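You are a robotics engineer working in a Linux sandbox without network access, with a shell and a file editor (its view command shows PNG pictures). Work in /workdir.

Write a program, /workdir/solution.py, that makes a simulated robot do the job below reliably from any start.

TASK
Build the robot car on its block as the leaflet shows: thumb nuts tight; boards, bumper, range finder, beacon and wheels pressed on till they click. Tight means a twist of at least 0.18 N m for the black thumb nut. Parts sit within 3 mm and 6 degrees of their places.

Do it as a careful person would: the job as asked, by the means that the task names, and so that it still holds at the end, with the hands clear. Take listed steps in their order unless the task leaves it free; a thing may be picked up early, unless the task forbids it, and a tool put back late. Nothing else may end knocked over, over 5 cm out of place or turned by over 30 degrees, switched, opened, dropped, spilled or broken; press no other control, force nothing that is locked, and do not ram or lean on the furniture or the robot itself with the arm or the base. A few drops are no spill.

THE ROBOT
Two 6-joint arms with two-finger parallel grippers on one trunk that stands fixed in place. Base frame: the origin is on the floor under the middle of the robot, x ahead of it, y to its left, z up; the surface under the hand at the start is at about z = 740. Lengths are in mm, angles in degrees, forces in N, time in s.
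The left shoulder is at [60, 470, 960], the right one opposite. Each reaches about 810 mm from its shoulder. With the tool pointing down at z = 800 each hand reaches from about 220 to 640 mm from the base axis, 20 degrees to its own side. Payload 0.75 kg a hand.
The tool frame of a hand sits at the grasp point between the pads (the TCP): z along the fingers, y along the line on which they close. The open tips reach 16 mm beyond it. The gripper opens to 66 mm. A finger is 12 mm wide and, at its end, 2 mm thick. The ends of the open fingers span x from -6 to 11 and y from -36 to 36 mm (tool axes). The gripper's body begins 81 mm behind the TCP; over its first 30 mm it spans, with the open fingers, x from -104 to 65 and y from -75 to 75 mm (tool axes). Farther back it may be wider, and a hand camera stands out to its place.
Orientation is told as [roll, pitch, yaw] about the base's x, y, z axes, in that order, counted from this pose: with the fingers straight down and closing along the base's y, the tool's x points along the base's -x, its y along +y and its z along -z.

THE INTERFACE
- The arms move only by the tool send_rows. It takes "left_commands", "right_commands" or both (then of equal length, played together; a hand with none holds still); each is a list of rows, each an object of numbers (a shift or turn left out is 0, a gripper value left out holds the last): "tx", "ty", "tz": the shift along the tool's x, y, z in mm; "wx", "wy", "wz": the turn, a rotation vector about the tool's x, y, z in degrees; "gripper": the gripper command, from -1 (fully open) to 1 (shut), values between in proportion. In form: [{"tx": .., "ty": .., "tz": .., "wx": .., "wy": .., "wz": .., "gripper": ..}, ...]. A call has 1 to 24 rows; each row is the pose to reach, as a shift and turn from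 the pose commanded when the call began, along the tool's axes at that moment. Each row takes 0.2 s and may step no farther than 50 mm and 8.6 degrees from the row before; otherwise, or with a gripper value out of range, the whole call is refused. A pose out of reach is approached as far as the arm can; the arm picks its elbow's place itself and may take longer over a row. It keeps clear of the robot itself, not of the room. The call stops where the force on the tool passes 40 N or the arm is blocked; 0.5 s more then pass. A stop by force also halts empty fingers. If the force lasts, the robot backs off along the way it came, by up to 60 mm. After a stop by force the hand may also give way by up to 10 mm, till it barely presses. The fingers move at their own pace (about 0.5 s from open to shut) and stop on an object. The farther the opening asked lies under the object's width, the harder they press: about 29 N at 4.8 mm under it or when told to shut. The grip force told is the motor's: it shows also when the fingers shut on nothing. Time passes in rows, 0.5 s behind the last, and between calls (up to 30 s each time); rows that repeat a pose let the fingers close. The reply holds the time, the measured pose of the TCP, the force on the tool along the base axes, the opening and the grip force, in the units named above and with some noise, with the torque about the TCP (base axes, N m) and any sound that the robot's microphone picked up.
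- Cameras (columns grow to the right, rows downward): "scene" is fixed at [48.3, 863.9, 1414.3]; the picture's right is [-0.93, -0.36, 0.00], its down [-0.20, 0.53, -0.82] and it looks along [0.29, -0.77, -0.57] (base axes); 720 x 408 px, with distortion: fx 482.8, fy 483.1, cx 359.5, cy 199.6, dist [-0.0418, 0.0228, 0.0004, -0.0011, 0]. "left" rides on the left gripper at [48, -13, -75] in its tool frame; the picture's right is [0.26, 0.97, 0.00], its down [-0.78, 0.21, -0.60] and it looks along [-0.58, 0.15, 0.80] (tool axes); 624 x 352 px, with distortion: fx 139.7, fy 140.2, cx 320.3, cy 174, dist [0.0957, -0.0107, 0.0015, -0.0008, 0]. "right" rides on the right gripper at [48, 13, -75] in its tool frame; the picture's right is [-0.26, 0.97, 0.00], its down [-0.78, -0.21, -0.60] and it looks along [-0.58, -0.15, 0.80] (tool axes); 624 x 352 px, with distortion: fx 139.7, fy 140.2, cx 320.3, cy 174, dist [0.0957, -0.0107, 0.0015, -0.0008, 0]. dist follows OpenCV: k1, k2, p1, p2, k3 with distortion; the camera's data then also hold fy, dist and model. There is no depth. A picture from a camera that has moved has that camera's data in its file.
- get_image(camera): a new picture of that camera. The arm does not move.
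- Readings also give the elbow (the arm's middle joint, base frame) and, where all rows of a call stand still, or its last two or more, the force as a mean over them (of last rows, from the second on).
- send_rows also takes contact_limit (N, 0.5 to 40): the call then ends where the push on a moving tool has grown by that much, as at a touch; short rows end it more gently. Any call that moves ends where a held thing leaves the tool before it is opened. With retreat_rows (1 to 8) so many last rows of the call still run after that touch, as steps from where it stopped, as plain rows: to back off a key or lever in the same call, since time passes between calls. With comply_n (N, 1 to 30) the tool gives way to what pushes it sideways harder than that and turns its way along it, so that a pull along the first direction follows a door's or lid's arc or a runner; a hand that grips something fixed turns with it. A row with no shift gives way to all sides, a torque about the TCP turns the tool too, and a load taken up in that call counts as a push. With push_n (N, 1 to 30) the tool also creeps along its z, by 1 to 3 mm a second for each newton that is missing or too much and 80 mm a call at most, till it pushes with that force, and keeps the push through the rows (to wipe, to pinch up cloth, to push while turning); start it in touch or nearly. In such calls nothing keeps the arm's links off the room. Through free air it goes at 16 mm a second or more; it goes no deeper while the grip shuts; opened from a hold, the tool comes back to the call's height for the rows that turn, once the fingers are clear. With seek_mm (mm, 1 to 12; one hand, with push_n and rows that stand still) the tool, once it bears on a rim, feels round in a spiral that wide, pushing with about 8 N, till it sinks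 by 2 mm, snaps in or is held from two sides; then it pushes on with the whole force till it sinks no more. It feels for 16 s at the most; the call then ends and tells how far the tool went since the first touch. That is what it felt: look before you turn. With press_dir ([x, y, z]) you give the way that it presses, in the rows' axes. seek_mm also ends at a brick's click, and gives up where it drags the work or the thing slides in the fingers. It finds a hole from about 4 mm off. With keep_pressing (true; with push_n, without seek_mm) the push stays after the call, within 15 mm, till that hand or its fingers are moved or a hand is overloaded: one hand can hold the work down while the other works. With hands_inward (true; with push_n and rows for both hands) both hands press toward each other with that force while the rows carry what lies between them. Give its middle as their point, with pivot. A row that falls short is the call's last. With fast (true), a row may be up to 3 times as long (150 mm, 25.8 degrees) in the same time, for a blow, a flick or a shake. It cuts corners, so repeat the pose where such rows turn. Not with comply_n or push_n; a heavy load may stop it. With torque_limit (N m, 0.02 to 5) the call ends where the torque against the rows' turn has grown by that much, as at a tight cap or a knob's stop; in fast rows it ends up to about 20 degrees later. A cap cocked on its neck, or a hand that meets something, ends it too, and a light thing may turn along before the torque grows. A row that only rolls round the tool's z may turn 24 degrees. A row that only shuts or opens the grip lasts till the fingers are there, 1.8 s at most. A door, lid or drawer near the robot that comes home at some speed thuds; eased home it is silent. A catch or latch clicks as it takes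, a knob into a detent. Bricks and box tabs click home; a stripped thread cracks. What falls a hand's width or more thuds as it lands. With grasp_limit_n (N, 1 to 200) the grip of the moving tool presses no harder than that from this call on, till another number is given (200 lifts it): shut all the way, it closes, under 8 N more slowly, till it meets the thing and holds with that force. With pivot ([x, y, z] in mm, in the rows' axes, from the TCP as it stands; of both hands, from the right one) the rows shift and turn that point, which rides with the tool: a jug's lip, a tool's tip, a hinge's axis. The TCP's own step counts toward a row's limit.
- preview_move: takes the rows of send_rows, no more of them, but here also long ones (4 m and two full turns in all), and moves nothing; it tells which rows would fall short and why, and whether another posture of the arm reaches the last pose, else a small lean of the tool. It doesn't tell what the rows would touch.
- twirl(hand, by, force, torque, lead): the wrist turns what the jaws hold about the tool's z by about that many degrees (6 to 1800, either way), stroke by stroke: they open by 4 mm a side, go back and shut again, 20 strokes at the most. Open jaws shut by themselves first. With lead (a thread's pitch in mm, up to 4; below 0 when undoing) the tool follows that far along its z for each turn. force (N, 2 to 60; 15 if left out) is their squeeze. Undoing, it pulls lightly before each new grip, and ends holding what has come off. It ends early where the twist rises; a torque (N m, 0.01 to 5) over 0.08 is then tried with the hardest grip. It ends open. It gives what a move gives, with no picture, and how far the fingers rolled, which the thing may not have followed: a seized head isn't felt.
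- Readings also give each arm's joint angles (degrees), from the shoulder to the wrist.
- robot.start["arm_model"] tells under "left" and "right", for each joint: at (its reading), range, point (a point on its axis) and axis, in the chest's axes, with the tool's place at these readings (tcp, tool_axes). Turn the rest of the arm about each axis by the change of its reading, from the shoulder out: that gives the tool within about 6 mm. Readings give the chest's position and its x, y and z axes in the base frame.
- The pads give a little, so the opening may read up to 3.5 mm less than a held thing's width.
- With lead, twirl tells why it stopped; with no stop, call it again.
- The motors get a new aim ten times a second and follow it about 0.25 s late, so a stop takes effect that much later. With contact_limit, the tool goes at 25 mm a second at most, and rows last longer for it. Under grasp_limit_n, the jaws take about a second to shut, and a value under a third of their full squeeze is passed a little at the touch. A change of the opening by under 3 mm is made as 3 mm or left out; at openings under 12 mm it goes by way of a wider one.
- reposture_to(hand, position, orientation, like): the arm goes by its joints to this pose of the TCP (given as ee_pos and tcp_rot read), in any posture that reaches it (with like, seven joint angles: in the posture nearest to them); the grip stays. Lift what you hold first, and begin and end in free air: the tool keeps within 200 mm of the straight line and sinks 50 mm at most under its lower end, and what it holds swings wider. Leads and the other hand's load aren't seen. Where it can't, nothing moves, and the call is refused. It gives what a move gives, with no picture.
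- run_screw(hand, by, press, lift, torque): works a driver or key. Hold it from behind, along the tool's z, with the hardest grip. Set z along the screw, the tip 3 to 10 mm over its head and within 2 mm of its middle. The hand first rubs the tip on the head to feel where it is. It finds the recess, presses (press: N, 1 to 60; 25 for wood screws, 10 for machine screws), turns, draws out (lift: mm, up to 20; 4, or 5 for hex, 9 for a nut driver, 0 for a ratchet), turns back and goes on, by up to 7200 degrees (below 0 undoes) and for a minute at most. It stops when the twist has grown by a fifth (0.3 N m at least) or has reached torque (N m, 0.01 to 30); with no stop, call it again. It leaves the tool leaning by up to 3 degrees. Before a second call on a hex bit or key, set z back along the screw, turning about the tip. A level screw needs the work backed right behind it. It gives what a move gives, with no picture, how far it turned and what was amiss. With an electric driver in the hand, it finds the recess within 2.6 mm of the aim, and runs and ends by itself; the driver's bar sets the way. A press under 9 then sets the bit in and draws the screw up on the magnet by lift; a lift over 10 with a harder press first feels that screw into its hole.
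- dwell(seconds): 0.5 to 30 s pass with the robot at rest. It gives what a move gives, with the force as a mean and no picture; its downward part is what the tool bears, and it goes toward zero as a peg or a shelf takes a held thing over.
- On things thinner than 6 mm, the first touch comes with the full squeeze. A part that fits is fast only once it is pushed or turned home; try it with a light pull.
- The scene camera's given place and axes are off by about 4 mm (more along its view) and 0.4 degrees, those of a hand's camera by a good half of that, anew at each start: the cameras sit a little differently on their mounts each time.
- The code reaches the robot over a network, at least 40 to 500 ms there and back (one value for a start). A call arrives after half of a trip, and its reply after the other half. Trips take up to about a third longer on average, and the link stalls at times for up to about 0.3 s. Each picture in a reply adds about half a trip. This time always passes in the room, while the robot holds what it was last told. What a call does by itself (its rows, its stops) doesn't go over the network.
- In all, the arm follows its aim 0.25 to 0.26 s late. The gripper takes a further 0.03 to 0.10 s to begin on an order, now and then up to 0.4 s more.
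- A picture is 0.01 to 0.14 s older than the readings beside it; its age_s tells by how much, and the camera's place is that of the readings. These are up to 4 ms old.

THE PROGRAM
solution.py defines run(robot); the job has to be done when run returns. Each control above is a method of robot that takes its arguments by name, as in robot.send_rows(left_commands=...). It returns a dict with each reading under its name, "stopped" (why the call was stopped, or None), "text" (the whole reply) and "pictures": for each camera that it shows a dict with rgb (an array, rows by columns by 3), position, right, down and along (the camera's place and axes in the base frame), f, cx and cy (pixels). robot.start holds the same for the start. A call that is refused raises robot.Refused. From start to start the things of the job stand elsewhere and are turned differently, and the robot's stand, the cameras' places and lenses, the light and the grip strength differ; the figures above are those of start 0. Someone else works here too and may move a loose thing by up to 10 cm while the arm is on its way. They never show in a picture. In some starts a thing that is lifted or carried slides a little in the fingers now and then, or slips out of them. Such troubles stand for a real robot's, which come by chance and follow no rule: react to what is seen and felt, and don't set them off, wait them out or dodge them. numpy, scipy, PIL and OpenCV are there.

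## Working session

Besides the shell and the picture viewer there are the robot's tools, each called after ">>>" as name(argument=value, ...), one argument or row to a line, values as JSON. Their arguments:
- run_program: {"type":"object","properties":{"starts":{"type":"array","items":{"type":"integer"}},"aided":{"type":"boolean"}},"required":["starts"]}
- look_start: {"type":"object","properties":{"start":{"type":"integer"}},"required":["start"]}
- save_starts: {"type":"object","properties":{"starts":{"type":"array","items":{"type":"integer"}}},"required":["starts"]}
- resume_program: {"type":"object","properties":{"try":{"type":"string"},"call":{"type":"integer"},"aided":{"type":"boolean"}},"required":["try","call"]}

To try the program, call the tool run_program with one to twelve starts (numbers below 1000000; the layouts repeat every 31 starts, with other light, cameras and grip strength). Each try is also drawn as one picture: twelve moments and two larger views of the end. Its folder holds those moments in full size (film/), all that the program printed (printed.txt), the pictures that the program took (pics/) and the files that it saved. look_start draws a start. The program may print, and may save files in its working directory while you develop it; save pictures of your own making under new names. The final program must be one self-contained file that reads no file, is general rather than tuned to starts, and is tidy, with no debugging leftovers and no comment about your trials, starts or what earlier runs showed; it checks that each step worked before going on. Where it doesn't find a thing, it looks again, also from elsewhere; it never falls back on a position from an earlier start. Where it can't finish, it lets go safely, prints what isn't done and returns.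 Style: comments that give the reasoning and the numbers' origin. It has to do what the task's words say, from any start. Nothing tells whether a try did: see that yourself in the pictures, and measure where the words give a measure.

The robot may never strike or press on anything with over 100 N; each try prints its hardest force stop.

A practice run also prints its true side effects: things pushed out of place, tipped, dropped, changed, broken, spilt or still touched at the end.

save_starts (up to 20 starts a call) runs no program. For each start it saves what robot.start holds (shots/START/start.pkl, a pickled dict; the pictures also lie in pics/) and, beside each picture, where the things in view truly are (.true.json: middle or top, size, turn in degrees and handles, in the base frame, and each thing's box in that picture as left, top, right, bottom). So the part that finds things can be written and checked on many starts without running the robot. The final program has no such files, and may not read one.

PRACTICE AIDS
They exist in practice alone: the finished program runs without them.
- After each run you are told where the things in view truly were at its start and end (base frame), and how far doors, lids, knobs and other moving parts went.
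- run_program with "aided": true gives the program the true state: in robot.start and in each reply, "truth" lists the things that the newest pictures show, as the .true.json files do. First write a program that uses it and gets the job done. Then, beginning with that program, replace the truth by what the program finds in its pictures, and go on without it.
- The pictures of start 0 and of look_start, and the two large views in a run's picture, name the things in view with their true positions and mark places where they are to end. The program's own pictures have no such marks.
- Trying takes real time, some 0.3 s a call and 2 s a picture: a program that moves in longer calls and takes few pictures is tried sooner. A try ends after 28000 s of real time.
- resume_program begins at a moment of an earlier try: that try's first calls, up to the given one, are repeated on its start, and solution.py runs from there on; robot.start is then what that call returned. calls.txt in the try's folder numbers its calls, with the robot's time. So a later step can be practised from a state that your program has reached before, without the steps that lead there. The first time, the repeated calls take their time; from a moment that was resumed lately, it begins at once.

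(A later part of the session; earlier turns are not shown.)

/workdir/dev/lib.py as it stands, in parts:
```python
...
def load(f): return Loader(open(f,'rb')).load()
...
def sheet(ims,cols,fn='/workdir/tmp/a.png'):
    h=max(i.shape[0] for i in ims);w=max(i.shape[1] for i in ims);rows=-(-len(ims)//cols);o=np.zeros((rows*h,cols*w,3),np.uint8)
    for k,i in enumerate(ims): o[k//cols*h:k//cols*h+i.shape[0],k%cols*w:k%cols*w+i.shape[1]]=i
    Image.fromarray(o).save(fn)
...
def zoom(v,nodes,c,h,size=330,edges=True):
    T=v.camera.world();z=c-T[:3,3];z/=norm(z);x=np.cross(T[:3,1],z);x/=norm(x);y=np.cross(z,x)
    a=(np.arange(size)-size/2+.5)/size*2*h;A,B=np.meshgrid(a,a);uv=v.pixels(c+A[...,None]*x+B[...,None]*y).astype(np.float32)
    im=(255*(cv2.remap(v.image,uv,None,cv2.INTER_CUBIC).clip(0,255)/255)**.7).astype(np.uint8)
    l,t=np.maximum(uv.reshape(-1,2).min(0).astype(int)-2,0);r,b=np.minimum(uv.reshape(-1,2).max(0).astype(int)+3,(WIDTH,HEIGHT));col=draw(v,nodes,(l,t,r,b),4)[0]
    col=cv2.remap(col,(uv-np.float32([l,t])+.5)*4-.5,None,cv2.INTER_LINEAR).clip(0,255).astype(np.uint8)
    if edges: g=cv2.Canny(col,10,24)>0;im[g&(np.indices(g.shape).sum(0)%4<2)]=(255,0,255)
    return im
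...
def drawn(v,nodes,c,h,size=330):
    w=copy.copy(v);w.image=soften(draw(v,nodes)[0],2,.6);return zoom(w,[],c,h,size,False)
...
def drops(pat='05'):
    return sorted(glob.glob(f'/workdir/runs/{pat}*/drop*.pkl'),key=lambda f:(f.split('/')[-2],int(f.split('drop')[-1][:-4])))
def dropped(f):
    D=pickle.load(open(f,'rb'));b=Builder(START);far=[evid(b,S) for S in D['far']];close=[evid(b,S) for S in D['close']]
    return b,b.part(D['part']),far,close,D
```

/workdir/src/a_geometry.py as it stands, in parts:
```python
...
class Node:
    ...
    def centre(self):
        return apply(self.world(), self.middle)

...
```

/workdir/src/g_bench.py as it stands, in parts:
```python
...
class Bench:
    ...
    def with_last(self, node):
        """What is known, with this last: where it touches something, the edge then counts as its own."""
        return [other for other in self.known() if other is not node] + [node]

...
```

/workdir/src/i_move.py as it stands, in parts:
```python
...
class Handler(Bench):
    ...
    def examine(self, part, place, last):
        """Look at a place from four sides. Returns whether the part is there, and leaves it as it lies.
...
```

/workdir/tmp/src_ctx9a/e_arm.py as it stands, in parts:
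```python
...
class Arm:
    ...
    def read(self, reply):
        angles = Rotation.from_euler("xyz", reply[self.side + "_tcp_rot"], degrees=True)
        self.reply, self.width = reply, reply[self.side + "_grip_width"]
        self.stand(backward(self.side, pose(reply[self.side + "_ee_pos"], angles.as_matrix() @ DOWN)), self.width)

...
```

```bash
cd /workdir; cat src/g_bench.py; cat dev/lib.py; cat dev/harness.py; cat tmp/drops.py
```

```text
# ----------------------------------------------------------------------------------------------
# The bench: calibrating both arms on the chassis and finding the parts.
# ----------------------------------------------------------------------------------------------

# Poses of the right hand as (place, lean, spin); the left hand mirrors them. From the overview the
# middle of the table shows clear of the fingers; the survey's views together cover its own half.
PARKED = ((280, -470, 1000), 0, 0)
OVERVIEW = ((400, -110, 975), 28, -55)
SURVEY = (((520, -200, 930), 0, -120), ((440, -440, 930), 0, -100), ((300, -220, 930), 0, 0),
          ((280, -120, 930), 0, 60), ((560, -80, 930), 35, 120), ((600, -360, 930), 35, 120),
          ((440, -400, 930), 20, 120))
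TABLE_AREA = (200, 800), (-580, 580)       # y from the chassis, which stands in the table's middle
AGREES = 0.2            # edges of the right model agree by 0.3 to 0.8, those of a wrong one by about 0.1
ON_TABLE = (6, 6, 0.3, 0.2, 0.2, 8)        # how a thing found on the table may be off: in x, y and yaw


def station(side, place, lean, spin):
    mirror = 1 if side == "right" else -1
    return leaning(side, np.multiply(place, (1, mirror, 1)), lean, spin * mirror)


class Bench:
    """What is known of the room. Its frame is the base's as the first arm reads it over the chassis."""

    def __init__(self, robot):
        self.arms = [Arm(robot, side) for side in ("right", "left")]
        self.table = Node("table", np.eye(4), [box((190, 920), (-620, 620), (700, TABLE_TOP), TABLE)])
        self.chassis = Node("chassis", np.eye(4), chassis_model())
        self.block = Node("block", np.eye(4), block_model(), self.chassis)
        self.studs = Node("studs", np.eye(4), stud_model(), self.chassis)
        self.leaflet = Node("leaflet", np.eye(4), leaflet_model())
        self.fixed = [self.table]
        self.unseen = [Node("shanks", np.eye(4), [rod((s * 75, 0), 3.1, (0, 44), LIGHT) for s in SIDES], self.chassis)]
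        self.parts = kit()
        self.deck, self.stand = self.part("deck"), Node("stand", np.eye(4), stand_model())
        self.breadboard = self.part("breadboard")

    def part(self, name):
        return next(p for p in self.parts if p.name == name)

    def known(self):
        return self.fixed + [p for p in self.parts if p.found]

    def with_last(self, node):
        """What is known, with this last: where it touches something, the edge then counts as its own."""
        return [other for other in self.known() if other is not node] + [node]

    def car(self):
        return [self.block, self.chassis] + [p for p in self.parts if p.fitted]

    def viewpoints(self, arm, target, away, spins, least_lean=0, beside=0):
        """For each spin the most upright pose, if any, from which the target shows just clear of the
        fingertips; it is farther away where there is no room. From beside it, the views differ more."""
        for spin in spins:
            for lean, farther in sorted(itertools.product(range(least_lean, 60, 5), (0, 30, 60)), key=sum):
                R = leaning(arm.side, target, lean, spin)[:3, :3]
                T = pose(target - R @ (35, -np.sign(arm.camera.T[1, 3]) * beside, away + farther), R)
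                if arm.slack(T) > 5.5 and clearance(self.known(), apply(T, hand_points(FULLY_OPEN)[0])) > 12:
                    yield T
                    break

    def adapt(self, arm, picture):
        """Learn a camera's colour cast from the table, and its mount and blur from the fingers."""
        e = Evidence(arm.view(picture), [self.table], arm.fingers)
        index, shows = e.pixels(apply(inverse(e.view.camera.T), lattice((300, 640), (-400, 400), 10) + Z * TABLE_TOP))
        arm.balance = arm.balance * TABLE / np.median(e.view.image.reshape(-1, 3)[index[shows]], 0)
        view = arm.view(picture)
        arm.camera.expect((4, 4, 6, 0.05, 0.05, 0.05))
        snap(view, arm.fingers, arm.fingers, arm.camera, grid(evenly(6, 2), evenly(6, 2), evenly(12, 2), [0], [0], [0]), 24)
        fit([view], arm.fingers, [arm.camera], arm.fingers, (12, 8, 5, 3))

        def likeness(blur):
            view.blur = blur
            best = np.sort(Edges(view, arm.fingers, arm.fingers, 2).correlation.max(1))
            return best[-len(best) // 3:].mean()

        arm.blur = max((0.7, 0.9, 1.2, 1.5, 1.9), key=likeness)

    def sight_car(self, arm, view, reaches=(6, 3), guess=None):
        agreement = arm.sight(view, self.known() + arm.fingers, [], self.car(), reaches, guess)
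        return agreement[self.chassis][0]

    def calibrate(self, arm):
        """Find the chassis, then look at it in different postures to part the joints' offsets."""
        place, lean, spin = OVERVIEW
        for shift in ((0, 0, 0), (-40, 30, 20), (40, -30, 0)):
            arm.follow(arm.arc(station(arm.side, np.add(place, shift), lean, spin)), width=FULLY_OPEN)
            picture = arm.look()
            self.adapt(arm, picture)
            view = arm.view(picture)
            score, T = search([Evidence(view, [self.table], arm.fingers)], surface(self.chassis.solids, 300),
                              [flat(0, 0, CHASSIS_TOP)], range(-12, 13, 6), lattice((420, 640), (-170, 170), 6))
            if T is None:
                continue
            if self.chassis not in self.fixed:
                self.chassis.T, self.table.T = flat(*T[:3, 3]), flat(0, T[1, 3], 0)
                self.fixed += [self.block, self.chassis, self.studs]
            # First by its outline alone: from far off, one guide would be taken for the next.
            outline = [self.block, Node("plate", np.eye(4), self.chassis.solids[:2], self.chassis)]
            arm.sight(view, [self.table] + outline + arm.fingers, [], outline, (20, 20, 14, 10, 6),
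                      self.chassis.T @ inverse(T) @ arm.tool.T)
            arm.covariance = np.diag(arm.UNKNOWN ** 2)      # that step was too long to be linear
            agreement = self.sight_car(arm, view, (6, 4, 3))
            note("chassis", arm.side, score, step_of(T), agreement, arm.error[:9], arm.blur)
            if agreement > 0.25:
                break
            arm.forget()
        else:
            raise Failed("the chassis wasn't found")
        if arm is self.arms[0]:                # the search's coarse place needn't stay in the frame
            self.chassis.T = shifted(self.chassis.T, -arm.error[6:9] * (1, 1, 0))
            arm.error[6:8] = 0
            arm.stand(arm.q, arm.width)
        evidence = [Evidence(view, self.known(), arm.fingers)]
        across = wrap(heading(self.chassis.T[:3, 3] - SHOULDERS[arm.side]) + 90, 180)
        return evidence + [self.glance(arm, T, (10, 6, 3))
                           for T in self.viewpoints(arm, self.chassis.T[:3, 3], 130, (-across, 180 - across))]

    def glance(self, arm, T=None, reaches=(5, 3)):
        if T is not None:
            arm.follow(arm.arc(T), width=FULLY_OPEN)
        view, before = arm.view(), arm.tool.T
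        agreement = self.sight_car(arm, view, reaches)
        note("glance", arm.side, agreement, step_of(inverse(before) @ arm.tool.T))
        return Evidence(view, self.known(), arm.fingers)

    def park(self, arm):
        arm.follow(arm.arc(station(arm.side, *PARKED)))

    def survey(self):
        evidence = []
        for arm in self.arms:
            arm.anchor()
        self.park(self.arms[1])
        for arm in self.arms:
            evidence += self.calibrate(arm)
            evidence += [self.glance(arm, station(arm.side, *s)) for s in SURVEY]
            self.park(arm)
        return evidence

    def fit_on_table(self, node, T, evidence, reaches=(5, 3), count=3):
        """Put a thing where a search saw it and fit it to the nearest pictures that show it."""
        node.T, node.parent = T, None
        node.expect(ON_TABLE, pose(node.centre()))
        return fit(showing(node, evidence)[:count], self.with_last(node), [node], [node], reaches)[node][0]

    def explain(self, node, evidence):
        for e in evidence:
            e.explain(self.known(), e.view.window([node], 4))

    def find_leaflet(self, evidence):
        """Its lower edge is a line with bare table before it and at its ends, and none behind it."""
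        cells = lattice((540, 900), (-540, 540), 6)
        odd = oddness(evidence, cells + Z * (TABLE_TOP + 2)).reshape(61, -1)
        behind = lattice((6, 30), (-204, 204), 12)
        bare = np.vstack([lattice((-18, -6), (-204, 204), 12), lattice((0, 12), (-246, -222), 6),
                          lattice((0, 12), (222, 246), 6)])
        shifts, best = lattice((620, 800), (-240, 240), 6), (0.3, None)
        for yaw in range(-24, 25, 2):
            at = [((shifts[:, None] + apply(flat(0, 0, 0, yaw), p) - cells[0]) / 6 + 0.5).astype(int) for p in (behind, bare)]
            inside, outside = (odd[i[..., 0].clip(0, 60), i[..., 1]].mean(1) for i in at)
            k = (inside - outside).argmax()
            best = max(best, (inside[k] - outside[k], flat(*shifts[k, :2], TABLE_TOP, yaw)), key=lambda b: b[0])
        if best[1] is not None:
            agreement = self.fit_on_table(self.leaflet, best[1], evidence, (10, 6, 4), 5)
            note("leaflet", best[0], agreement, step_of(best[1]), step_of(self.leaflet.T))
            self.fixed.append(self.leaflet)
            self.explain(self.leaflet, evidence)

    def guess(self, part, evidence, shifts, R):
        """Search for a part that lies turned by R; returns its score and pose."""
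        period = part.period if abs((R @ part.axis)[2]) > 0.9 else 360
        return search(evidence, part.skin, [part.resting(R)], range(0, period or 1, 15), shifts)

    def judge(self, part, T, evidence):
        """Fit a guess, and the same turned end for end. Returns the better one's agreement and pose.

        A wheel or the breadboard looks alike both ways from afar, so it is taken to face as it did.
        """
        faced, middle, fits = part.T[:3, :3] @ Y, pose(apply(T, part.middle)), []
        for start in (T, middle @ flat(0, 0, 0, 180) @ inverse(middle) @ T):
            if (part.axis[2] and part is not self.breadboard) or start[:3, 1] @ faced > -0.01 or abs(start[2, 1]) > 0.7:
                fits.append((self.fit_on_table(part, start, evidence), part.T))
        return max(fits, key=lambda f: f[0])

    def find_all(self, evidence):
        """What explains the most comes first, so that no small part is seen in a corner of a big one."""
        self.find_leaflet(evidence)
        shifts = {part: lattice(*TABLE_AREA, 5) + Y * self.chassis.T[1, 3] for part in self.parts}
        shifts[self.deck] -= Z * self.stand.low[2]
        guesses, tries = {}, dict.fromkeys(self.parts, 4)
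        while wanted := [p for p in self.parts if not p.found and tries[p]]:
            for part in wanted:
                if part not in guesses:
                    guesses[part] = self.guess(part, evidence, shifts[part], part.lying)
            part = max(wanted, key=lambda p: (guesses[p][0] - 0.15) * p.size)
            score, T = guesses.pop(part)
            if T is None:
                tries[part] = 0
                continue
            tries[part] -= 1
            part.T = np.eye(4)
            agreement, part.T = self.judge(part, T, evidence)
            note("find", part.name, score, agreement, part.centre().round(), round(heading(part.T[:3, 0])))
            if agreement > AGREES:
                part.found = True
                self.explain(part, evidence)
                guesses = {p: g for p, g in guesses.items() if g[1] is None
                           or norm(apply(g[1], p.middle) - part.centre()) > (p.size + part.size) / 2}
            else:
                shifts[part] = shifts[part][np.linalg.norm((shifts[part] - apply(T, part.middle))[:, :2], axis=1) > 20]
        for kind in ("motor", "wheel"):                       # of a pair, each lies on its own side
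            left, right = self.part("left " + kind), self.part("right " + kind)
            if left.found and right.found and left.centre()[1] < right.centre()[1]:
                left.T, right.T = right.T, left.T
        if self.deck.found:
            self.stand.T = self.deck.T.copy()
            self.fixed.append(self.stand)
"offline: all of src in this namespace plus viewing helpers"
import glob,re,pickle,json,time,sys,os
P=lambda v:v
for f in sorted(glob.glob('/workdir/src/*.py')): exec(compile(open(f).read(),f,'exec'))
exec(open('/workdir/dev/harness.py').read())
from PIL import Image
def load(f): return Loader(open(f,'rb')).load()
def label(im,t):
    im=np.ascontiguousarray(im);cv2.putText(im,str(t),(3,14),0,0.45,(255,255,0),1);return im
def sheet(ims,cols,fn='/workdir/tmp/a.png'):
    h=max(i.shape[0] for i in ims);w=max(i.shape[1] for i in ims);rows=-(-len(ims)//cols);o=np.zeros((rows*h,cols*w,3),np.uint8)
    for k,i in enumerate(ims): o[k//cols*h:k//cols*h+i.shape[0],k%cols*w:k%cols*w+i.shape[1]]=i
    Image.fromarray(o).save(fn)
def pictures(run,side=None):
    o=[]
    for f in sorted(glob.glob(f'{run}/pics/*.png')):
        n,s=os.path.basename(f)[:-4].split('_')[:2]
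        if s=='scene' or (side and s!=side) or not os.path.exists(f[:-3]+'json'): continue
        p=json.load(open(f[:-3]+'json'));p['rgb']=np.array(Image.open(f).convert('RGB'));p['side']=s;p['n']=int(n);o.append(p)
    return o
def start_of(k):
    class R: start=pickle.load(open(f'/workdir/shots/{k}/start.pkl','rb'))
    return R
def see(a,p,w=66): a.stand(backward(a.side,camera_pose(p)@inverse(a.told_mount)),w)
def ovs(run,ns=None,cols=4,size=300):
    run=glob.glob(f'/workdir/runs/{run}*')[0];fs=sorted(glob.glob(run+'/ov*.jpg'));fs=[f for f in fs if ns is None or int(f[-8:-4]) in ns];ims=[]
    for f in fs:
        im=np.array(Image.open(f));k=size/max(im.shape[:2]);ims.append(label(cv2.resize(im,None,fx=k,fy=k,interpolation=cv2.INTER_AREA),f[-8:-4]))
    sheet(ims,cols)
def offline(run,n):
    class R: start=Refused=None
    os.chdir('/workdir/tmp');b=resumed(R(),run,n);os.chdir('/workdir');return b
def why(b,p,end=True,top=3):
    obs=b.obstacles(p);ghost=Node('ghost',np.eye(4),p.solids)
    for a in b.arms:
        rows=[]
        for T in p.twins(b.seat(p) if end else p.world())[::3 if p.period==0 else 1]:
            tools=T@np.array([g.T for g in p.grips]);c=strain(a,tools,p.entry+HOVER if end else LIFT);ghost.T=T
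            for k in np.nonzero(np.isfinite(c))[0]:
                g=p.grips[k];pts,m=hand_points(min(g.opening,g.width+RELEASE) if end else g.opening)
                sw=np.vstack([apply(backed(tools[k],by),pts) for by in (0,20,STANDOFF)])
                r=[(clearance([o],sw,np.tile(m,3),4.),o.name) for o in obs]+[(clearance([ghost],sw,0,4.),'own')]
                rows.append((min(r),np.degrees(np.arccos(-tools[k][2,2].clip(-1,1))),tools[k][2,0]>0,apply(g.T,PINCH),c[k]))
        rows.sort(key=lambda r:-r[0][0]);print(' ',p.name,'end' if end else 'start',a.side,len(rows),' '.join(f'[{r[0][0]:.1f} {r[0][1]} lean{r[1]:.0f} up{int(r[2])} {r[3].round()} c{r[4]:.1f}]' for r in rows[:top]))
def shot(run,n):
    "Builder and View as they were at debug picture n"
    S=pickle.load(open(glob.glob(f'/workdir/runs/{run}*/st{n}.pkl')[0],'rb'))
    class R: start=pickle.load(open('/workdir/shots/0/start.pkl','rb'))
    b=Builder(R());restore(b,S);a=[x for x in b.arms if x.side==S['side']][0]
    v=a.view(R.start['pictures'][a.side]);v.image=S['image'].astype(np.float32);return b,a,v,b.part(S['part'])
def zoom(v,nodes,c,h,size=330,edges=True):
    T=v.camera.world();z=c-T[:3,3];z/=norm(z);x=np.cross(T[:3,1],z);x/=norm(x);y=np.cross(z,x)
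    a=(np.arange(size)-size/2+.5)/size*2*h;A,B=np.meshgrid(a,a);uv=v.pixels(c+A[...,None]*x+B[...,None]*y).astype(np.float32)
    im=(255*(cv2.remap(v.image,uv,None,cv2.INTER_CUBIC).clip(0,255)/255)**.7).astype(np.uint8)
    l,t=np.maximum(uv.reshape(-1,2).min(0).astype(int)-2,0);r,b=np.minimum(uv.reshape(-1,2).max(0).astype(int)+3,(WIDTH,HEIGHT));col=draw(v,nodes,(l,t,r,b),4)[0]
    col=cv2.remap(col,(uv-np.float32([l,t])+.5)*4-.5,None,cv2.INTER_LINEAR).clip(0,255).astype(np.uint8)
    if edges: g=cv2.Canny(col,10,24)>0;im[g&(np.indices(g.shape).sum(0)%4<2)]=(255,0,255)
    return im
def dry(b):
    "make sends only record"
    b.sent=[]
    for a in b.arms:
        def snd(aims,width=None,a=a,**k):
            b.sent.append((a.side,a.aim.copy(),np.array(aims)));a.aim=np.array(aims[-1]);a.stand(a.aim.copy(),a.width if width is None else width)
        a.send=snd
    return b
def shots(pat,name,held=None,fitted=False):
    o=[]
    for f in sorted(glob.glob(f'/workdir/runs/{pat}*/st*.pkl')):
        S=pickle.load(open(f,'rb'))
        if name in S['part'] and held in (None,any(a[2] for a in S['arms'])): o.append((f.split('/')[-2],int(f.split('st')[-1][:-4])))
    return o
def drawn(v,nodes,c,h,size=330):
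    w=copy.copy(v);w.image=soften(draw(v,nodes)[0],2,.6);return zoom(w,[],c,h,size,False)
def evid(b,S):
    restore(b,S);a=[x for x in b.arms if x.side==S['side']][0]
    v=a.view(START.start['pictures'][a.side]);v.image=S['image'].astype(np.float32);return Evidence(v,b.known(),a.fingers)
START=start_of(0)
def drops(pat='05'):
    return sorted(glob.glob(f'/workdir/runs/{pat}*/drop*.pkl'),key=lambda f:(f.split('/')[-2],int(f.split('drop')[-1][:-4])))
def dropped(f):
    D=pickle.load(open(f,'rb'));b=Builder(START);far=[evid(b,S) for S in D['far']];close=[evid(b,S) for S in D['close']]
    return b,b.part(D['part']),far,close,D
import pickle,time,os,sys
np.set_printoptions(suppress=True,linewidth=220,precision=2)
class Proxy:
    "counts and logs calls"
    def __init__(s,robot,n=0,verbose=False):
        s.robot,s.n,s.start,s.Refused,s.verbose,s.log=robot,n,robot.start,robot.Refused,verbose,open('log.txt','w')
    def __getattr__(s,name):
        def call(**kw):
            r=getattr(s.robot,name)(**kw);s.n+=1
            a={k:(len(v) if k.endswith('commands') else v) for k,v in kw.items()}
            print('####',s.n,name,a,'\n',r.get('text'),file=s.log,flush=True)
            return r
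        return call
def _cls(n): return globals()[n]
def _new(n): c=globals()[n];return c.__new__(c)
class _Named:
    pass
class Saver(pickle.Pickler):
    def persistent_id(s,o):
        if isinstance(o,Proxy): return 'robot'
        if (isinstance(o,type) or callable(o)) and globals().get(getattr(o,'__name__',''),None) is o and getattr(o,'__module__',None)==_cls.__module__: return 'g:'+o.__name__
class Loader(pickle.Unpickler):
    robot=None
    def persistent_load(s,p): return Loader.robot if p=='robot' else globals()[p[2:]]
def dump(o,f):
    with open(f,'wb') as h: Saver(h).dump(o)
def overlay(v,nodes,window=None,s=2,gamma=.75):
    window=window or (0,0,WIDTH,HEIGHT);l,t,r,b=window
    col,near,num,_=draw(v,nodes,window,s)
    im=cv2.resize(v.image[t:b,l:r],None,fx=s,fy=s,interpolation=cv2.INTER_CUBIC).clip(0,255);im=(255*(im/255)**gamma).astype(np.uint8)
    g=col.sum(2);e=np.zeros(g.shape,bool);e[:,1:]|=np.abs(np.diff(g,axis=1))>14;e[1:]|=np.abs(np.diff(g,axis=0))>14
    im[e]=(0.5*im[e]+0.5*np.array([255,40,255])).astype(np.uint8);return im
def note(*a):
    print(*[f'{x:.2f}' if isinstance(x,(float,np.floating)) else x for x in a],flush=True,file=NOTES)
NOTES=open('notes.txt','a') if 'runs' in os.getcwd() else sys.stdout
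SHOW=[0]
def debug(b,arm,view,nodes,part,agreement,before,was):
    n=getattr(arm.robot,'n',0);f=lambda v:'['+' '.join(f'{x:.1f}' for x in v)+']'
    ref=max((x for x in agreement if x is not part),key=lambda x:agreement[x][1])
    note(f'  #{n} see {agreement[part][0]:.2f}/{agreement[part][1]} {ref.name[:5]} {agreement[ref][0]:.2f} tool',f(step_of(inverse(before)@arm.tool.T)),'part',f(step_of(pose(-part.middle)@inverse(was)@part.T@pose(part.middle))))
    pickle.dump(dict(state(b),side=arm.side,part=part.name,image=view.image.astype(np.float16),extra=None),open(f'st{n}.pkl','wb'))
    l,t,r,bb=view.window([part],45)
    if r-l>8 and bb-t>8: cv2.imwrite(f'ov{n:04d}.jpg',overlay(view,nodes,(l,t,r,bb),3 if r-l<170 else 2)[...,::-1])
def state(b):
    nodes=[b.table,b.chassis,b.block,b.studs,b.leaflet,b.stand]+b.parts;nm=lambda n:None if n is None else n.name if n.name!='tool' else [a.side for a in b.arms if a.tool is n][0]
    plain=lambda o:{k:v for k,v in vars(o).items() if k in('T','found','fitted','votes','error','covariance','lag','lag_covariance','q','aim','width','balance','blur','told_mount','reply','clicked')}
    S=dict(nodes={n.name:(plain(n),nm(n.parent)) for n in nodes},fixed=[n.name for n in b.fixed],unseen=[(n.name,n.T,[s.corners for s in n.solids]) for n in b.unseen[1:]],arms=[(plain(a),a.camera.T,nm(a.held)) for a in b.arms])
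    for a in S['arms']: a[0]['reply']={k:v for k,v in a[0]['reply'].items() if k not in('pictures',)}
    return S
def restore(b,S):
    nodes={n.name:n for n in [b.table,b.chassis,b.block,b.studs,b.leaflet,b.stand]+b.parts};nodes.update({a.side:a.tool for a in b.arms});nodes[None]=None
    for k,(d,p) in S['nodes'].items(): d.pop('raised',0);vars(nodes[k]).update(d);nodes[k].parent=nodes[p]
    b.fixed=[nodes[k] for k in S['fixed']];b.unseen+=[Node(n,T,[Solid(c,DARK) for c in cs]) for n,T,cs in S['unseen']]
    for a,(d,C,h) in zip(b.arms,S['arms']): vars(a).update({k:v for k,v in d.items() if not k.startswith('lag') or d['lag'].ndim==1});a.camera.T=C;a.held=nodes[h];a.held and setattr(a.held,'grip',a.held.grips[0]);q=a.q;a.q=None;a.stand(q,a.width)
def checkpoint(b,what='',extra=None):
    n=b.arms[0].robot.n;S=state(b);S['extra']=extra;pickle.dump(S,open(f'cp{n}.pkl','wb'));note('== checkpoint',n,what)
def resumed(robot,run,n):
    import glob
    S=pickle.load(open(glob.glob(f'/workdir/runs/{run}*/cp{n}.pkl')[0],'rb'))
    robot=Proxy(robot,n);robot.start=pickle.load(open('/workdir/shots/0/start.pkl','rb'));b=Builder(robot);restore(b,S);b.extra=S['extra'];return b
def truth_of(b,name):
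    r=max((a.reply for a in b.arms),key=lambda r:r.get('time',0));t=r.get('truth') or []
    return [(x['centre'],x['yaw'],x.get('tilt')) for x in (t['things'] if isinstance(t,dict) else t) if name in x['name']]
_send=Arm.send
def send(a,aims,width=None,**kw):
    q0,a0=a.q.copy(),a.aim.copy();r=_send(a,aims,width,**kw)
    if 'runs' in os.getcwd():
        with open('moves.pkl','ab') as h: pickle.dump(dict(n=a.robot.n,side=a.side,q0=q0,a0=a0,aims=np.array(aims),q=a.q.copy(),lag=a.lag.copy(),F=a.reply[a.side+'_contact_force'],M=a.reply[a.side+'_wrist_torque'],t=a.reply['time'],held=a.held and a.held.name,stopped=r),h)
    return r
Arm.send=send
def moves(run):
    import glob
    o=[];h=open(glob.glob(f'/workdir/runs/{run}*')[0]+'/moves.pkl','rb')
    try:
        while 1: o.append(pickle.load(h))
    except EOFError: return o
def extra_text(r): return [l for l in r['text'].split('\n') if not l.startswith(('left_','right_','chest','time','left joints','right joints'))]
import random
def keep(b,arm):
    view=arm.view();b.sight_car(arm,view,(5,3))
    return dict(state(b),side=arm.side,image=view.image.astype(np.float16))
def drop_all(b,rng,names=None):
    for part in b.parts[::-1]:
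        if part.fitted or not part.found or part is b.deck or (names and not any(n in part.name for n in names)): continue
        try:
            leg=b.next_leg(part)
            if leg.part is not part: continue
            if not b.approach(leg):
                leg=b.next_leg(part);b.approach(leg)
            arm=leg.arm;b.pick(arm,part,leg.grip)
            goal=b.holding(arm,shifted(leg.end,part.out*(part.entry+HOVER) if leg.last else Z*LIFT))
            follow=arm.follow;u=rng.uniform(.1,1)
            def cut(path,**k):
                arm.follow=follow;n=max(2,int(u*len(path)));follow(path[:n]);arm.grip(arm.width+12);del arm.follow
            arm.follow=cut;b.travel(arm,goal)
            part.attach(None);arm.held=None;part.found=False;last=part.T.copy()
            arm.follow(arm.line(backed(arm.tool.T,STANDOFF)),.4)
            place=part.centre()*(1,1,0)+Z*(TABLE_TOP+10);far=[];truth={}
            def look(T):
                b.travel(arm,T,FULLY_OPEN);r=arm.robot.get_image(camera=arm.side);p=r['pictures'][arm.side]
                arm.stand(backward(arm.side,camera_pose(p)@inverse(arm.told_mount)),arm.width)
                view=arm.view(p);b.sight_car(arm,view,(5,3));t=r.get('truth') or []
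                for x in (t['things'] if isinstance(t,dict) else t): truth[x['name'],tuple(np.round(x['centre'],-1))]=x
                return dict(state(b),side=arm.side,image=view.image.astype(np.float16))
            far=[look(T) for T in list(b.viewpoints(arm,place,170,(-120,0,120),0,80))]
            key=part.name.replace('left ','').replace('right ','').replace('front ','').replace('rear ','')
            same=[x for x in truth.values() if key in x['name'] and all(norm(np.array(x['centre'])-o.centre())>12 for o in b.parts if o.found and key in o.name)]
            if not same: note('DROP',part.name,'no truth',place.round());continue
            x=min(same,key=lambda x:norm(np.array(x['centre'])-place));c=np.array(x['centre'])
            close=[look(T) for T in list(b.viewpoints(arm,c+rng.normal(0,3,3),45,(-135,-45,45,135),0,75))]
            note('DROP',part.name,f'u {u:.2f} from',apply(last,part.middle).round(),'to',c,'tilt',x['tilt'],'z',x['foot_top_z'],len(far),len(close))
            pickle.dump(dict(part=part.name,last=last,far=far,close=close,truth=x,all=list(truth.values())),open(f'drop{arm.robot.n}.pkl','wb'))
        except Failed as e:
            note('DROP skipped',part.name,e)
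            for a in b.arms:
                if a.held: b.let_go(a,60)
def run(robot):
    b=Builder(Proxy(robot));b.find_all(b.survey());checkpoint(b,'found')
    drop_all(b,np.random.default_rng(int(time.time())))
```

```bash
cd /workdir; cat tmp/r1.txt | tail -n +5 | cut -c1-200; tail -n +20 tmp/r2.txt | cut -c1-200; kill 11044 11046 11042 11047 2>/dev/null; cat dev/sub.py; cat dev/plans.py; cat tmp/t8.py; cat src/d_search.py | sed -n 110,221p
```

```text
battery +y 22s (489,224) l48/42+z r48/48 | (608,162) l18/18+y r31/60 | (620,24) NONE
battery -z 20s (489,135) l42/48-x r42/48 | (645,22) l48/42-x r42/48 | (419,251) l42/48-x r42/48
beacon +x 1s (477,-169) r6/6+x l42/48 | (476,-133) r32/60 | (417,-248) r42/48
beacon +z 0s (406,-165) r6/6 | (462,-332) r6/6 | (339,-183) r6/6
range finder +x 3s (424,-224) r36/54+z r6/6 | (427,-295) r36/54+z r6/6 | (505,-280) r36/54+z r6/6
range finder -x 0s (338,-259) r42/48 | (402,-356) r36/54 | (349,-66) r30/60
range finder +z 0s (365,-164) r6/6 | (328,-221) r12/12 | (449,-331) r12/12
range finder -z 7s (400,-317) r41/54-x l48/42 | (381,-151) r43/42+x l54/36+z r6/6 | (376,-245) r41/54-x l48/42
left wheel +z 6s (454,48) l18/42 | (564,51) l30/42 | (548,67) l30/42
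left wheel +y 18s (544,51) l42/48+z l6/42 | (470,51) l42/48+z l6/42 | (553,93) l42/48+z l6/42
left wheel -y 22s (583,72) l30/60+z l6/42 | (543,50) l36/54+z l6/42 | (502,90) l30/60+z l6/42
def sub(f,a,b,n=1):
    f='/workdir/'+f;s=open(f).read();assert a in s,(f,a);open(f,'w').write(s.replace(a,b,n))
"python dev/plans.py RUN [dx] : plan all parts offline from the 'found' checkpoint"
exec(open('/workdir/dev/lib.py').read())
def first(run): return min(int(f.split('cp')[-1][:-4]) for f in glob.glob(f'/workdir/runs/{run}*/cp*.pkl'))
lean=lambda T:int(round(np.degrees(np.arccos(-T[2,2].clip(-1,1)))))
slant=lambda g:0 if g.rough else int(round(np.degrees(np.arccos(np.abs(g.T[:3,1]).max().clip(0,1)))))
def plans(run,dx=0,show=8.5):
    b=offline(run,first(run));b.chassis.T=shifted(b.chassis.T,X*dx);o=[];t0=time.time()
    for p in b.parts:
        s=''
        if not p.found: o.append(p.name+' NOTFOUND');continue
        try:
            for k in range(5):
                l=b.next_leg(p);q=l.part
                s+=f' {"" if q is p else "<"+q.name+">"}{l.arm.side[0]}{lean(l.start@l.grip.T)}/{lean(l.end@l.grip.T)}'+('R' if l.grip.rough else '')+(f's{sl}' if (sl:=slant(l.grip)) else '')+('' if k else f'={l.cost:.0f}')
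                q.T=l.end
                if k==0: c=l.cost
                if l.last: break
            if c>show or k or slant(l.grip): o.append(p.name+s)
        except Failed: o.append(p.name.upper()+s+' NONE')
        p.T=b.seat(p);p.fitted=True;p.attach(b.chassis)
        if 'nut' in p.name:
            w=stroke(b.arms,p,b.chassis.T@p.seat,b.obstacles(p));o.append('STROKE NONE' if w is None else f'[{w[0].side[0]}{lean(w[1].T)} {w[2][0]-w[2][-1]}]')
    print(run,b.chassis.T[:2,3].round(),f'{time.time()-t0:.0f}s:',' | '.join(o),flush=True)
if __name__=='__main__':
    for r in sys.argv[1:]: plans(*[r.split('+')[0]],*[float(v) for v in r.split('+')[1:]])
exec(open('/workdir/dev/lib.py').read())
for k,f in enumerate(drops()):
    if len(sys.argv)>1 and str(k) not in sys.argv: continue
    b,p,far,close,D=dropped(f);c0=np.array(D['truth']['centre'])+(-8,5,0);t0=time.time();p.parent=None
    L=[round(norm(apply(T,p.middle)-c0)) for T in b.leads(p,far,b.around(apply(D['last'],p.middle),190,6))]
    b.glances=lambda s:close;b.round_about=lambda *a:0;NOTES=open('/dev/null','w') if len(sys.argv)<2 else sys.stdout;ok=b.examine(p,c0+(6,6,6),D['last']);NOTES=sys.stdout
    print(k,f'{p.name:16s} {time.time()-t0:.1f}s',L,ok,(p.centre()-c0).round(),p.T[2,:3].round(2),f'{p.raised():.1f}',(p.T[:3,:3]@p.out).round(1) if p.axis[1] else '',flush=True)
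    points, normals, colours, area = skin
    palette, colour_of = np.unique(colours, axis=0, return_inverse=True)
    total, weight = np.zeros((2, len(poses), len(shifts)), np.float32)
    for e in evidence:
        eye = inverse(e.view.camera.T)
        moved = np.float32(shifts @ eye[:3, :3].T)
        centres = moved + apply(eye @ poses[0], points.mean(0))
        away = np.linalg.norm(centres, axis=1)
        near = np.nonzero((away < FARTHEST) & (centres[:, 2] > 0.2 * away))[0]
        if not len(near):
            continue
        toward = np.float32(-centres[near] / away[near, None] ** 3 * area * FOCAL ** 2)
        gains = e.gains(palette)
        for k, T in enumerate(poses):
            up = normals @ T[2, :3] > -0.5
            M = eye @ T
            index, shows = e.pixels(moved[near, None] + np.float32(apply(M, points[up])))
            w = np.maximum(toward @ np.float32(M[:3, :3] @ normals[up].T), 0) * shows
            total[k, near] += (w * gains.take(index + colour_of.ravel()[up] * WIDTH * HEIGHT)).sum(1)
            weight[k, near] += w.sum(1)
    return total / (weight + area * len(points) * 0.03)      # a glimpse of a corner counts for little


def lattice(xs, ys, pitch):
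    return grid(np.arange(xs[0], xs[1] + 0.1, pitch), np.arange(ys[0], ys[1] + 0.1, pitch), [0])


def relief(nodes):
    """How high things rise over the table, as a map with cells of 1 mm."""
    heights = np.zeros(MAP_SIZE, np.uint8)
    for corners in sorted((apply(n.world(), s.corners) for n in nodes for s in n.solids), key=lambda c: c[:, 2].max()):
        outline = cv2.convexHull(np.stack(on_map(corners)[::-1], 1))
        cv2.fillConvexPoly(heights, outline, int(np.clip(corners[:, 2].max() - TABLE_TOP, 0, 255)))
    return heights


def on_map(points):
    return tuple(np.int32(points[..., k] - MAP_CORNER[k]).clip(0, MAP_SIZE[k] - 1) for k in (0, 1))


def search(evidence, skin, rests, yaws, shifts):
    """The best of these resting poses, turns and shifts, then of finer steps round it."""
    points = apply(rests[0], skin[0])
    middle = points.mean(0)
    shifts = shifts[oddness(evidence, shifts + middle) > 0.4]
    if not len(shifts):
        return -1.0, None
    # A thing has table round it; a patch of something large and unknown has not.
    ring = np.c_[circle(middle[:2], np.linalg.norm(points - middle, axis=1).max() + 10, 12), np.full(12, TABLE_TOP)]
    crowded = oddness(evidence, (shifts[:, None] + ring).reshape(-1, 3)).reshape(-1, 12).mean(1)
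    poses = [flat(0, 0, 0, yaw) @ rest for rest in rests for yaw in yaws]
    for _ in range(2):
        table = scores(evidence, skin, [shifted(T, shifts[0]) for T in poses], shifts - shifts[0]) - 0.3 * crowded
        k, n = np.unravel_index(table.argmax(), table.shape)
        best, score, crowded = shifted(poses[k], shifts[n]), float(table[k, n]), np.ravel(crowded)[n % np.size(crowded)]
        poses = [flat(0, 0, 0, yaw) @ poses[k] for yaw in ((-9, -6, -3, 0, 3, 6, 9) if len(yaws) > 1 else (0,))]
        shifts = shifts[n] + lattice((-6, 6), (-6, 6), 1.5)
    return score, best


class Sieve:
    """Finds a thing in any attitude: it keeps the poses that explain their pixels best, scatters new
    ones round them, and so on, ever more closely."""

    def __init__(self, evidence, node):
        points, normals, colours, _ = surface(node.solids, 160)
        palette, colour_of = np.unique(colours, axis=0, return_inverse=True)
        self.points, self.normals = np.float32(points - node.middle), np.float32(normals)
        self.ring = np.float32(np.c_[circle((0, 0), node.radius + 10, 12), np.zeros(12)])
        self.evidence, self.gains = evidence, [e.gains(palette) for e in evidence]
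        self.middle, self.radius, self.page = node.middle, node.radius, colour_of.ravel() * WIDTH * HEIGHT
        self.random = np.random.default_rng(0)

    def worth(self, turns, places):
        """About 0.4 to 0.8 for the right pose. A thing shows a quarter of its surface on average."""
        total, weight = np.zeros((2, len(places)))
        for e, gains in zip(self.evidence, self.gains):
            eye = inverse(e.view.camera.T)
            centres = np.float32(apply(eye, places))
            away = np.linalg.norm(centres, axis=1)
            near = np.nonzero((away < FARTHEST) & (centres[:, 2] > 0.2 * away))[0]
            R, centres, away = np.float32(eye[:3, :3] @ turns[near]).swapaxes(1, 2), centres[near, None], away[near]
            (index, shows), (ring, ring_shows) = e.pixels(self.points @ R + centres), e.pixels(self.ring + centres)
            facing = np.maximum(-((self.normals @ R) @ centres.swapaxes(1, 2))[..., 0] / away[:, None], 0)
            gain = 4 * (facing * shows * gains.take(index + self.page)).mean(1)
            total[near] += (gain - (ring_shows * e.unexplained.take(ring)).mean(1) / 2) / away ** 2
            weight[near] += e.view.usable.take(index).mean(1) / away ** 2
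        return total / (weight + 1 / FARTHEST ** 2)

    def refine(self, turns, places, spreads, count):
        """Returns the best pose's worth and that pose. Spreads are in mm, and thrice that in degrees."""
        for spread in (*spreads, 0):
            worth = self.worth(turns, places)
            best = np.argsort(-worth)[np.arange(count) % min(count // 30, len(worth))]
            noise = self.random.normal(0, spread, (count, 6)) * (np.arange(count) >= count // 30)[:, None]
            turns = Rotation.from_rotvec(3 * noise[:, 3:], degrees=True).as_matrix() @ turns[best]
            places = places[best] + noise[:, :3]
        return worth.max(), pose(places[0], turns[0]) @ pose(-self.middle)

    def leads(self, cells):
        """The best poses in up to eight different spots among these cells, the best first."""
        turns, leads = Rotation.from_quat(self.random.normal(size=(12000, 4))).as_matrix(), []
        places = self.random.choice(cells, len(turns))
        worth = self.worth(turns, places)
        while len(leads) < 8 and worth.max() > 0:
            near = np.linalg.norm(places - places[worth.argmax()], axis=1) < 25
            leads.append(self.refine(turns[near], places[near], (5, 4, 3, 2, 1.5), 1200))
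            worth[near | (np.linalg.norm(places - apply(leads[-1][1], self.middle), axis=1) < self.radius)] = 0
        return [T for _, T in sorted(leads, key=lambda lead: -lead[0])]

    def near(self, T):
        return self.refine(T[None, :3, :3], apply(T, [self.middle]), (3, 2, 1.5, 1), 300)
```

```bash
cd /workdir; cat > tmp/t9.py <<'E'
exec(open('/workdir/dev/lib.py').read())
for k,f in enumerate(drops()):
    D=pickle.load(open(f,'rb'));print(k,D['part'],D['truth']['tilt'],end=' | ')
    if D['part']=='battery':
        b,p,far,close,D=dropped(f);c0=np.array(D['truth']['centre'])+(-8,5,0);p.parent=None
        b.glances=lambda s:close;b.round_about=lambda *a:0;b.examine(p,c0+(6,6,6),D['last'])
        sheet([zoom(e.view,[p],p.centre(),36,250,False) for e in close]+[drawn(e.view,b.with_last(p),p.centre(),36,250) for e in close],4)
E
python tmp/t9.py; grep -n "def rather" -A22 src/c_vision.py
```

```text
0 right wheel 90 | 1 left wheel 90 | 2 battery 90 | examine battery 0.71 0.13 -0.01 [530. -40. 791.] [ 1.  -0.1 -0.2]
examine battery 0.70 0.13 0.01 [532. -39. 791.] [-1.   0.1  0.1]
examine battery 0.61 0.13 0.02 [530. -39. 793.] [ 1.  -0.1 -0. ]
examine battery 0.62 0.14 0.02 [532. -39. 793.] [-1.  -0.1  0. ]
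examine battery 0.68 0.08 0.02 [532. -38. 790.] [-1.  0.  0.]
lies battery True [532. -39. 791.] [-0.99  0.06  0.15] 37.85
3 controller board 0 | 4 rear nut 0 | 5 front nut 180 | 6 short spacer 0 | 7 long spacer 90 | 8 driver board 0 | 9 bumper 180 | 10 cell pack 90 | 11 right motor 90 | 12 left motor 90 | 13 right wheel 180 | 14 left wheel 90 | 269:def rather(view, nodes, node, other):
270-    """Compare pixel by pixel, for details too small to have edges: above 0 if the picture is more
271-    like the node as it is, below 0 if it is more like the node at the other pose."""
272-    left, top, right, bottom = window = view.window([node], 8)
273-    drawn = []
274-    for node.T in (other, node.T):
275-        drawn.append(soften(draw(view, nodes, window)[0], 2, view.blur).sum(2))
276-    seen, mean, change = view.image[top:bottom, left:right].sum(2), (drawn[0] + drawn[1]) / 2, drawn[1] - drawn[0]
277-    light = cv2.GaussianBlur(seen, (0, 0), 4) / cv2.GaussianBlur(mean, (0, 0), 4)
278-    return float(((seen / light - mean) * change).sum())
```

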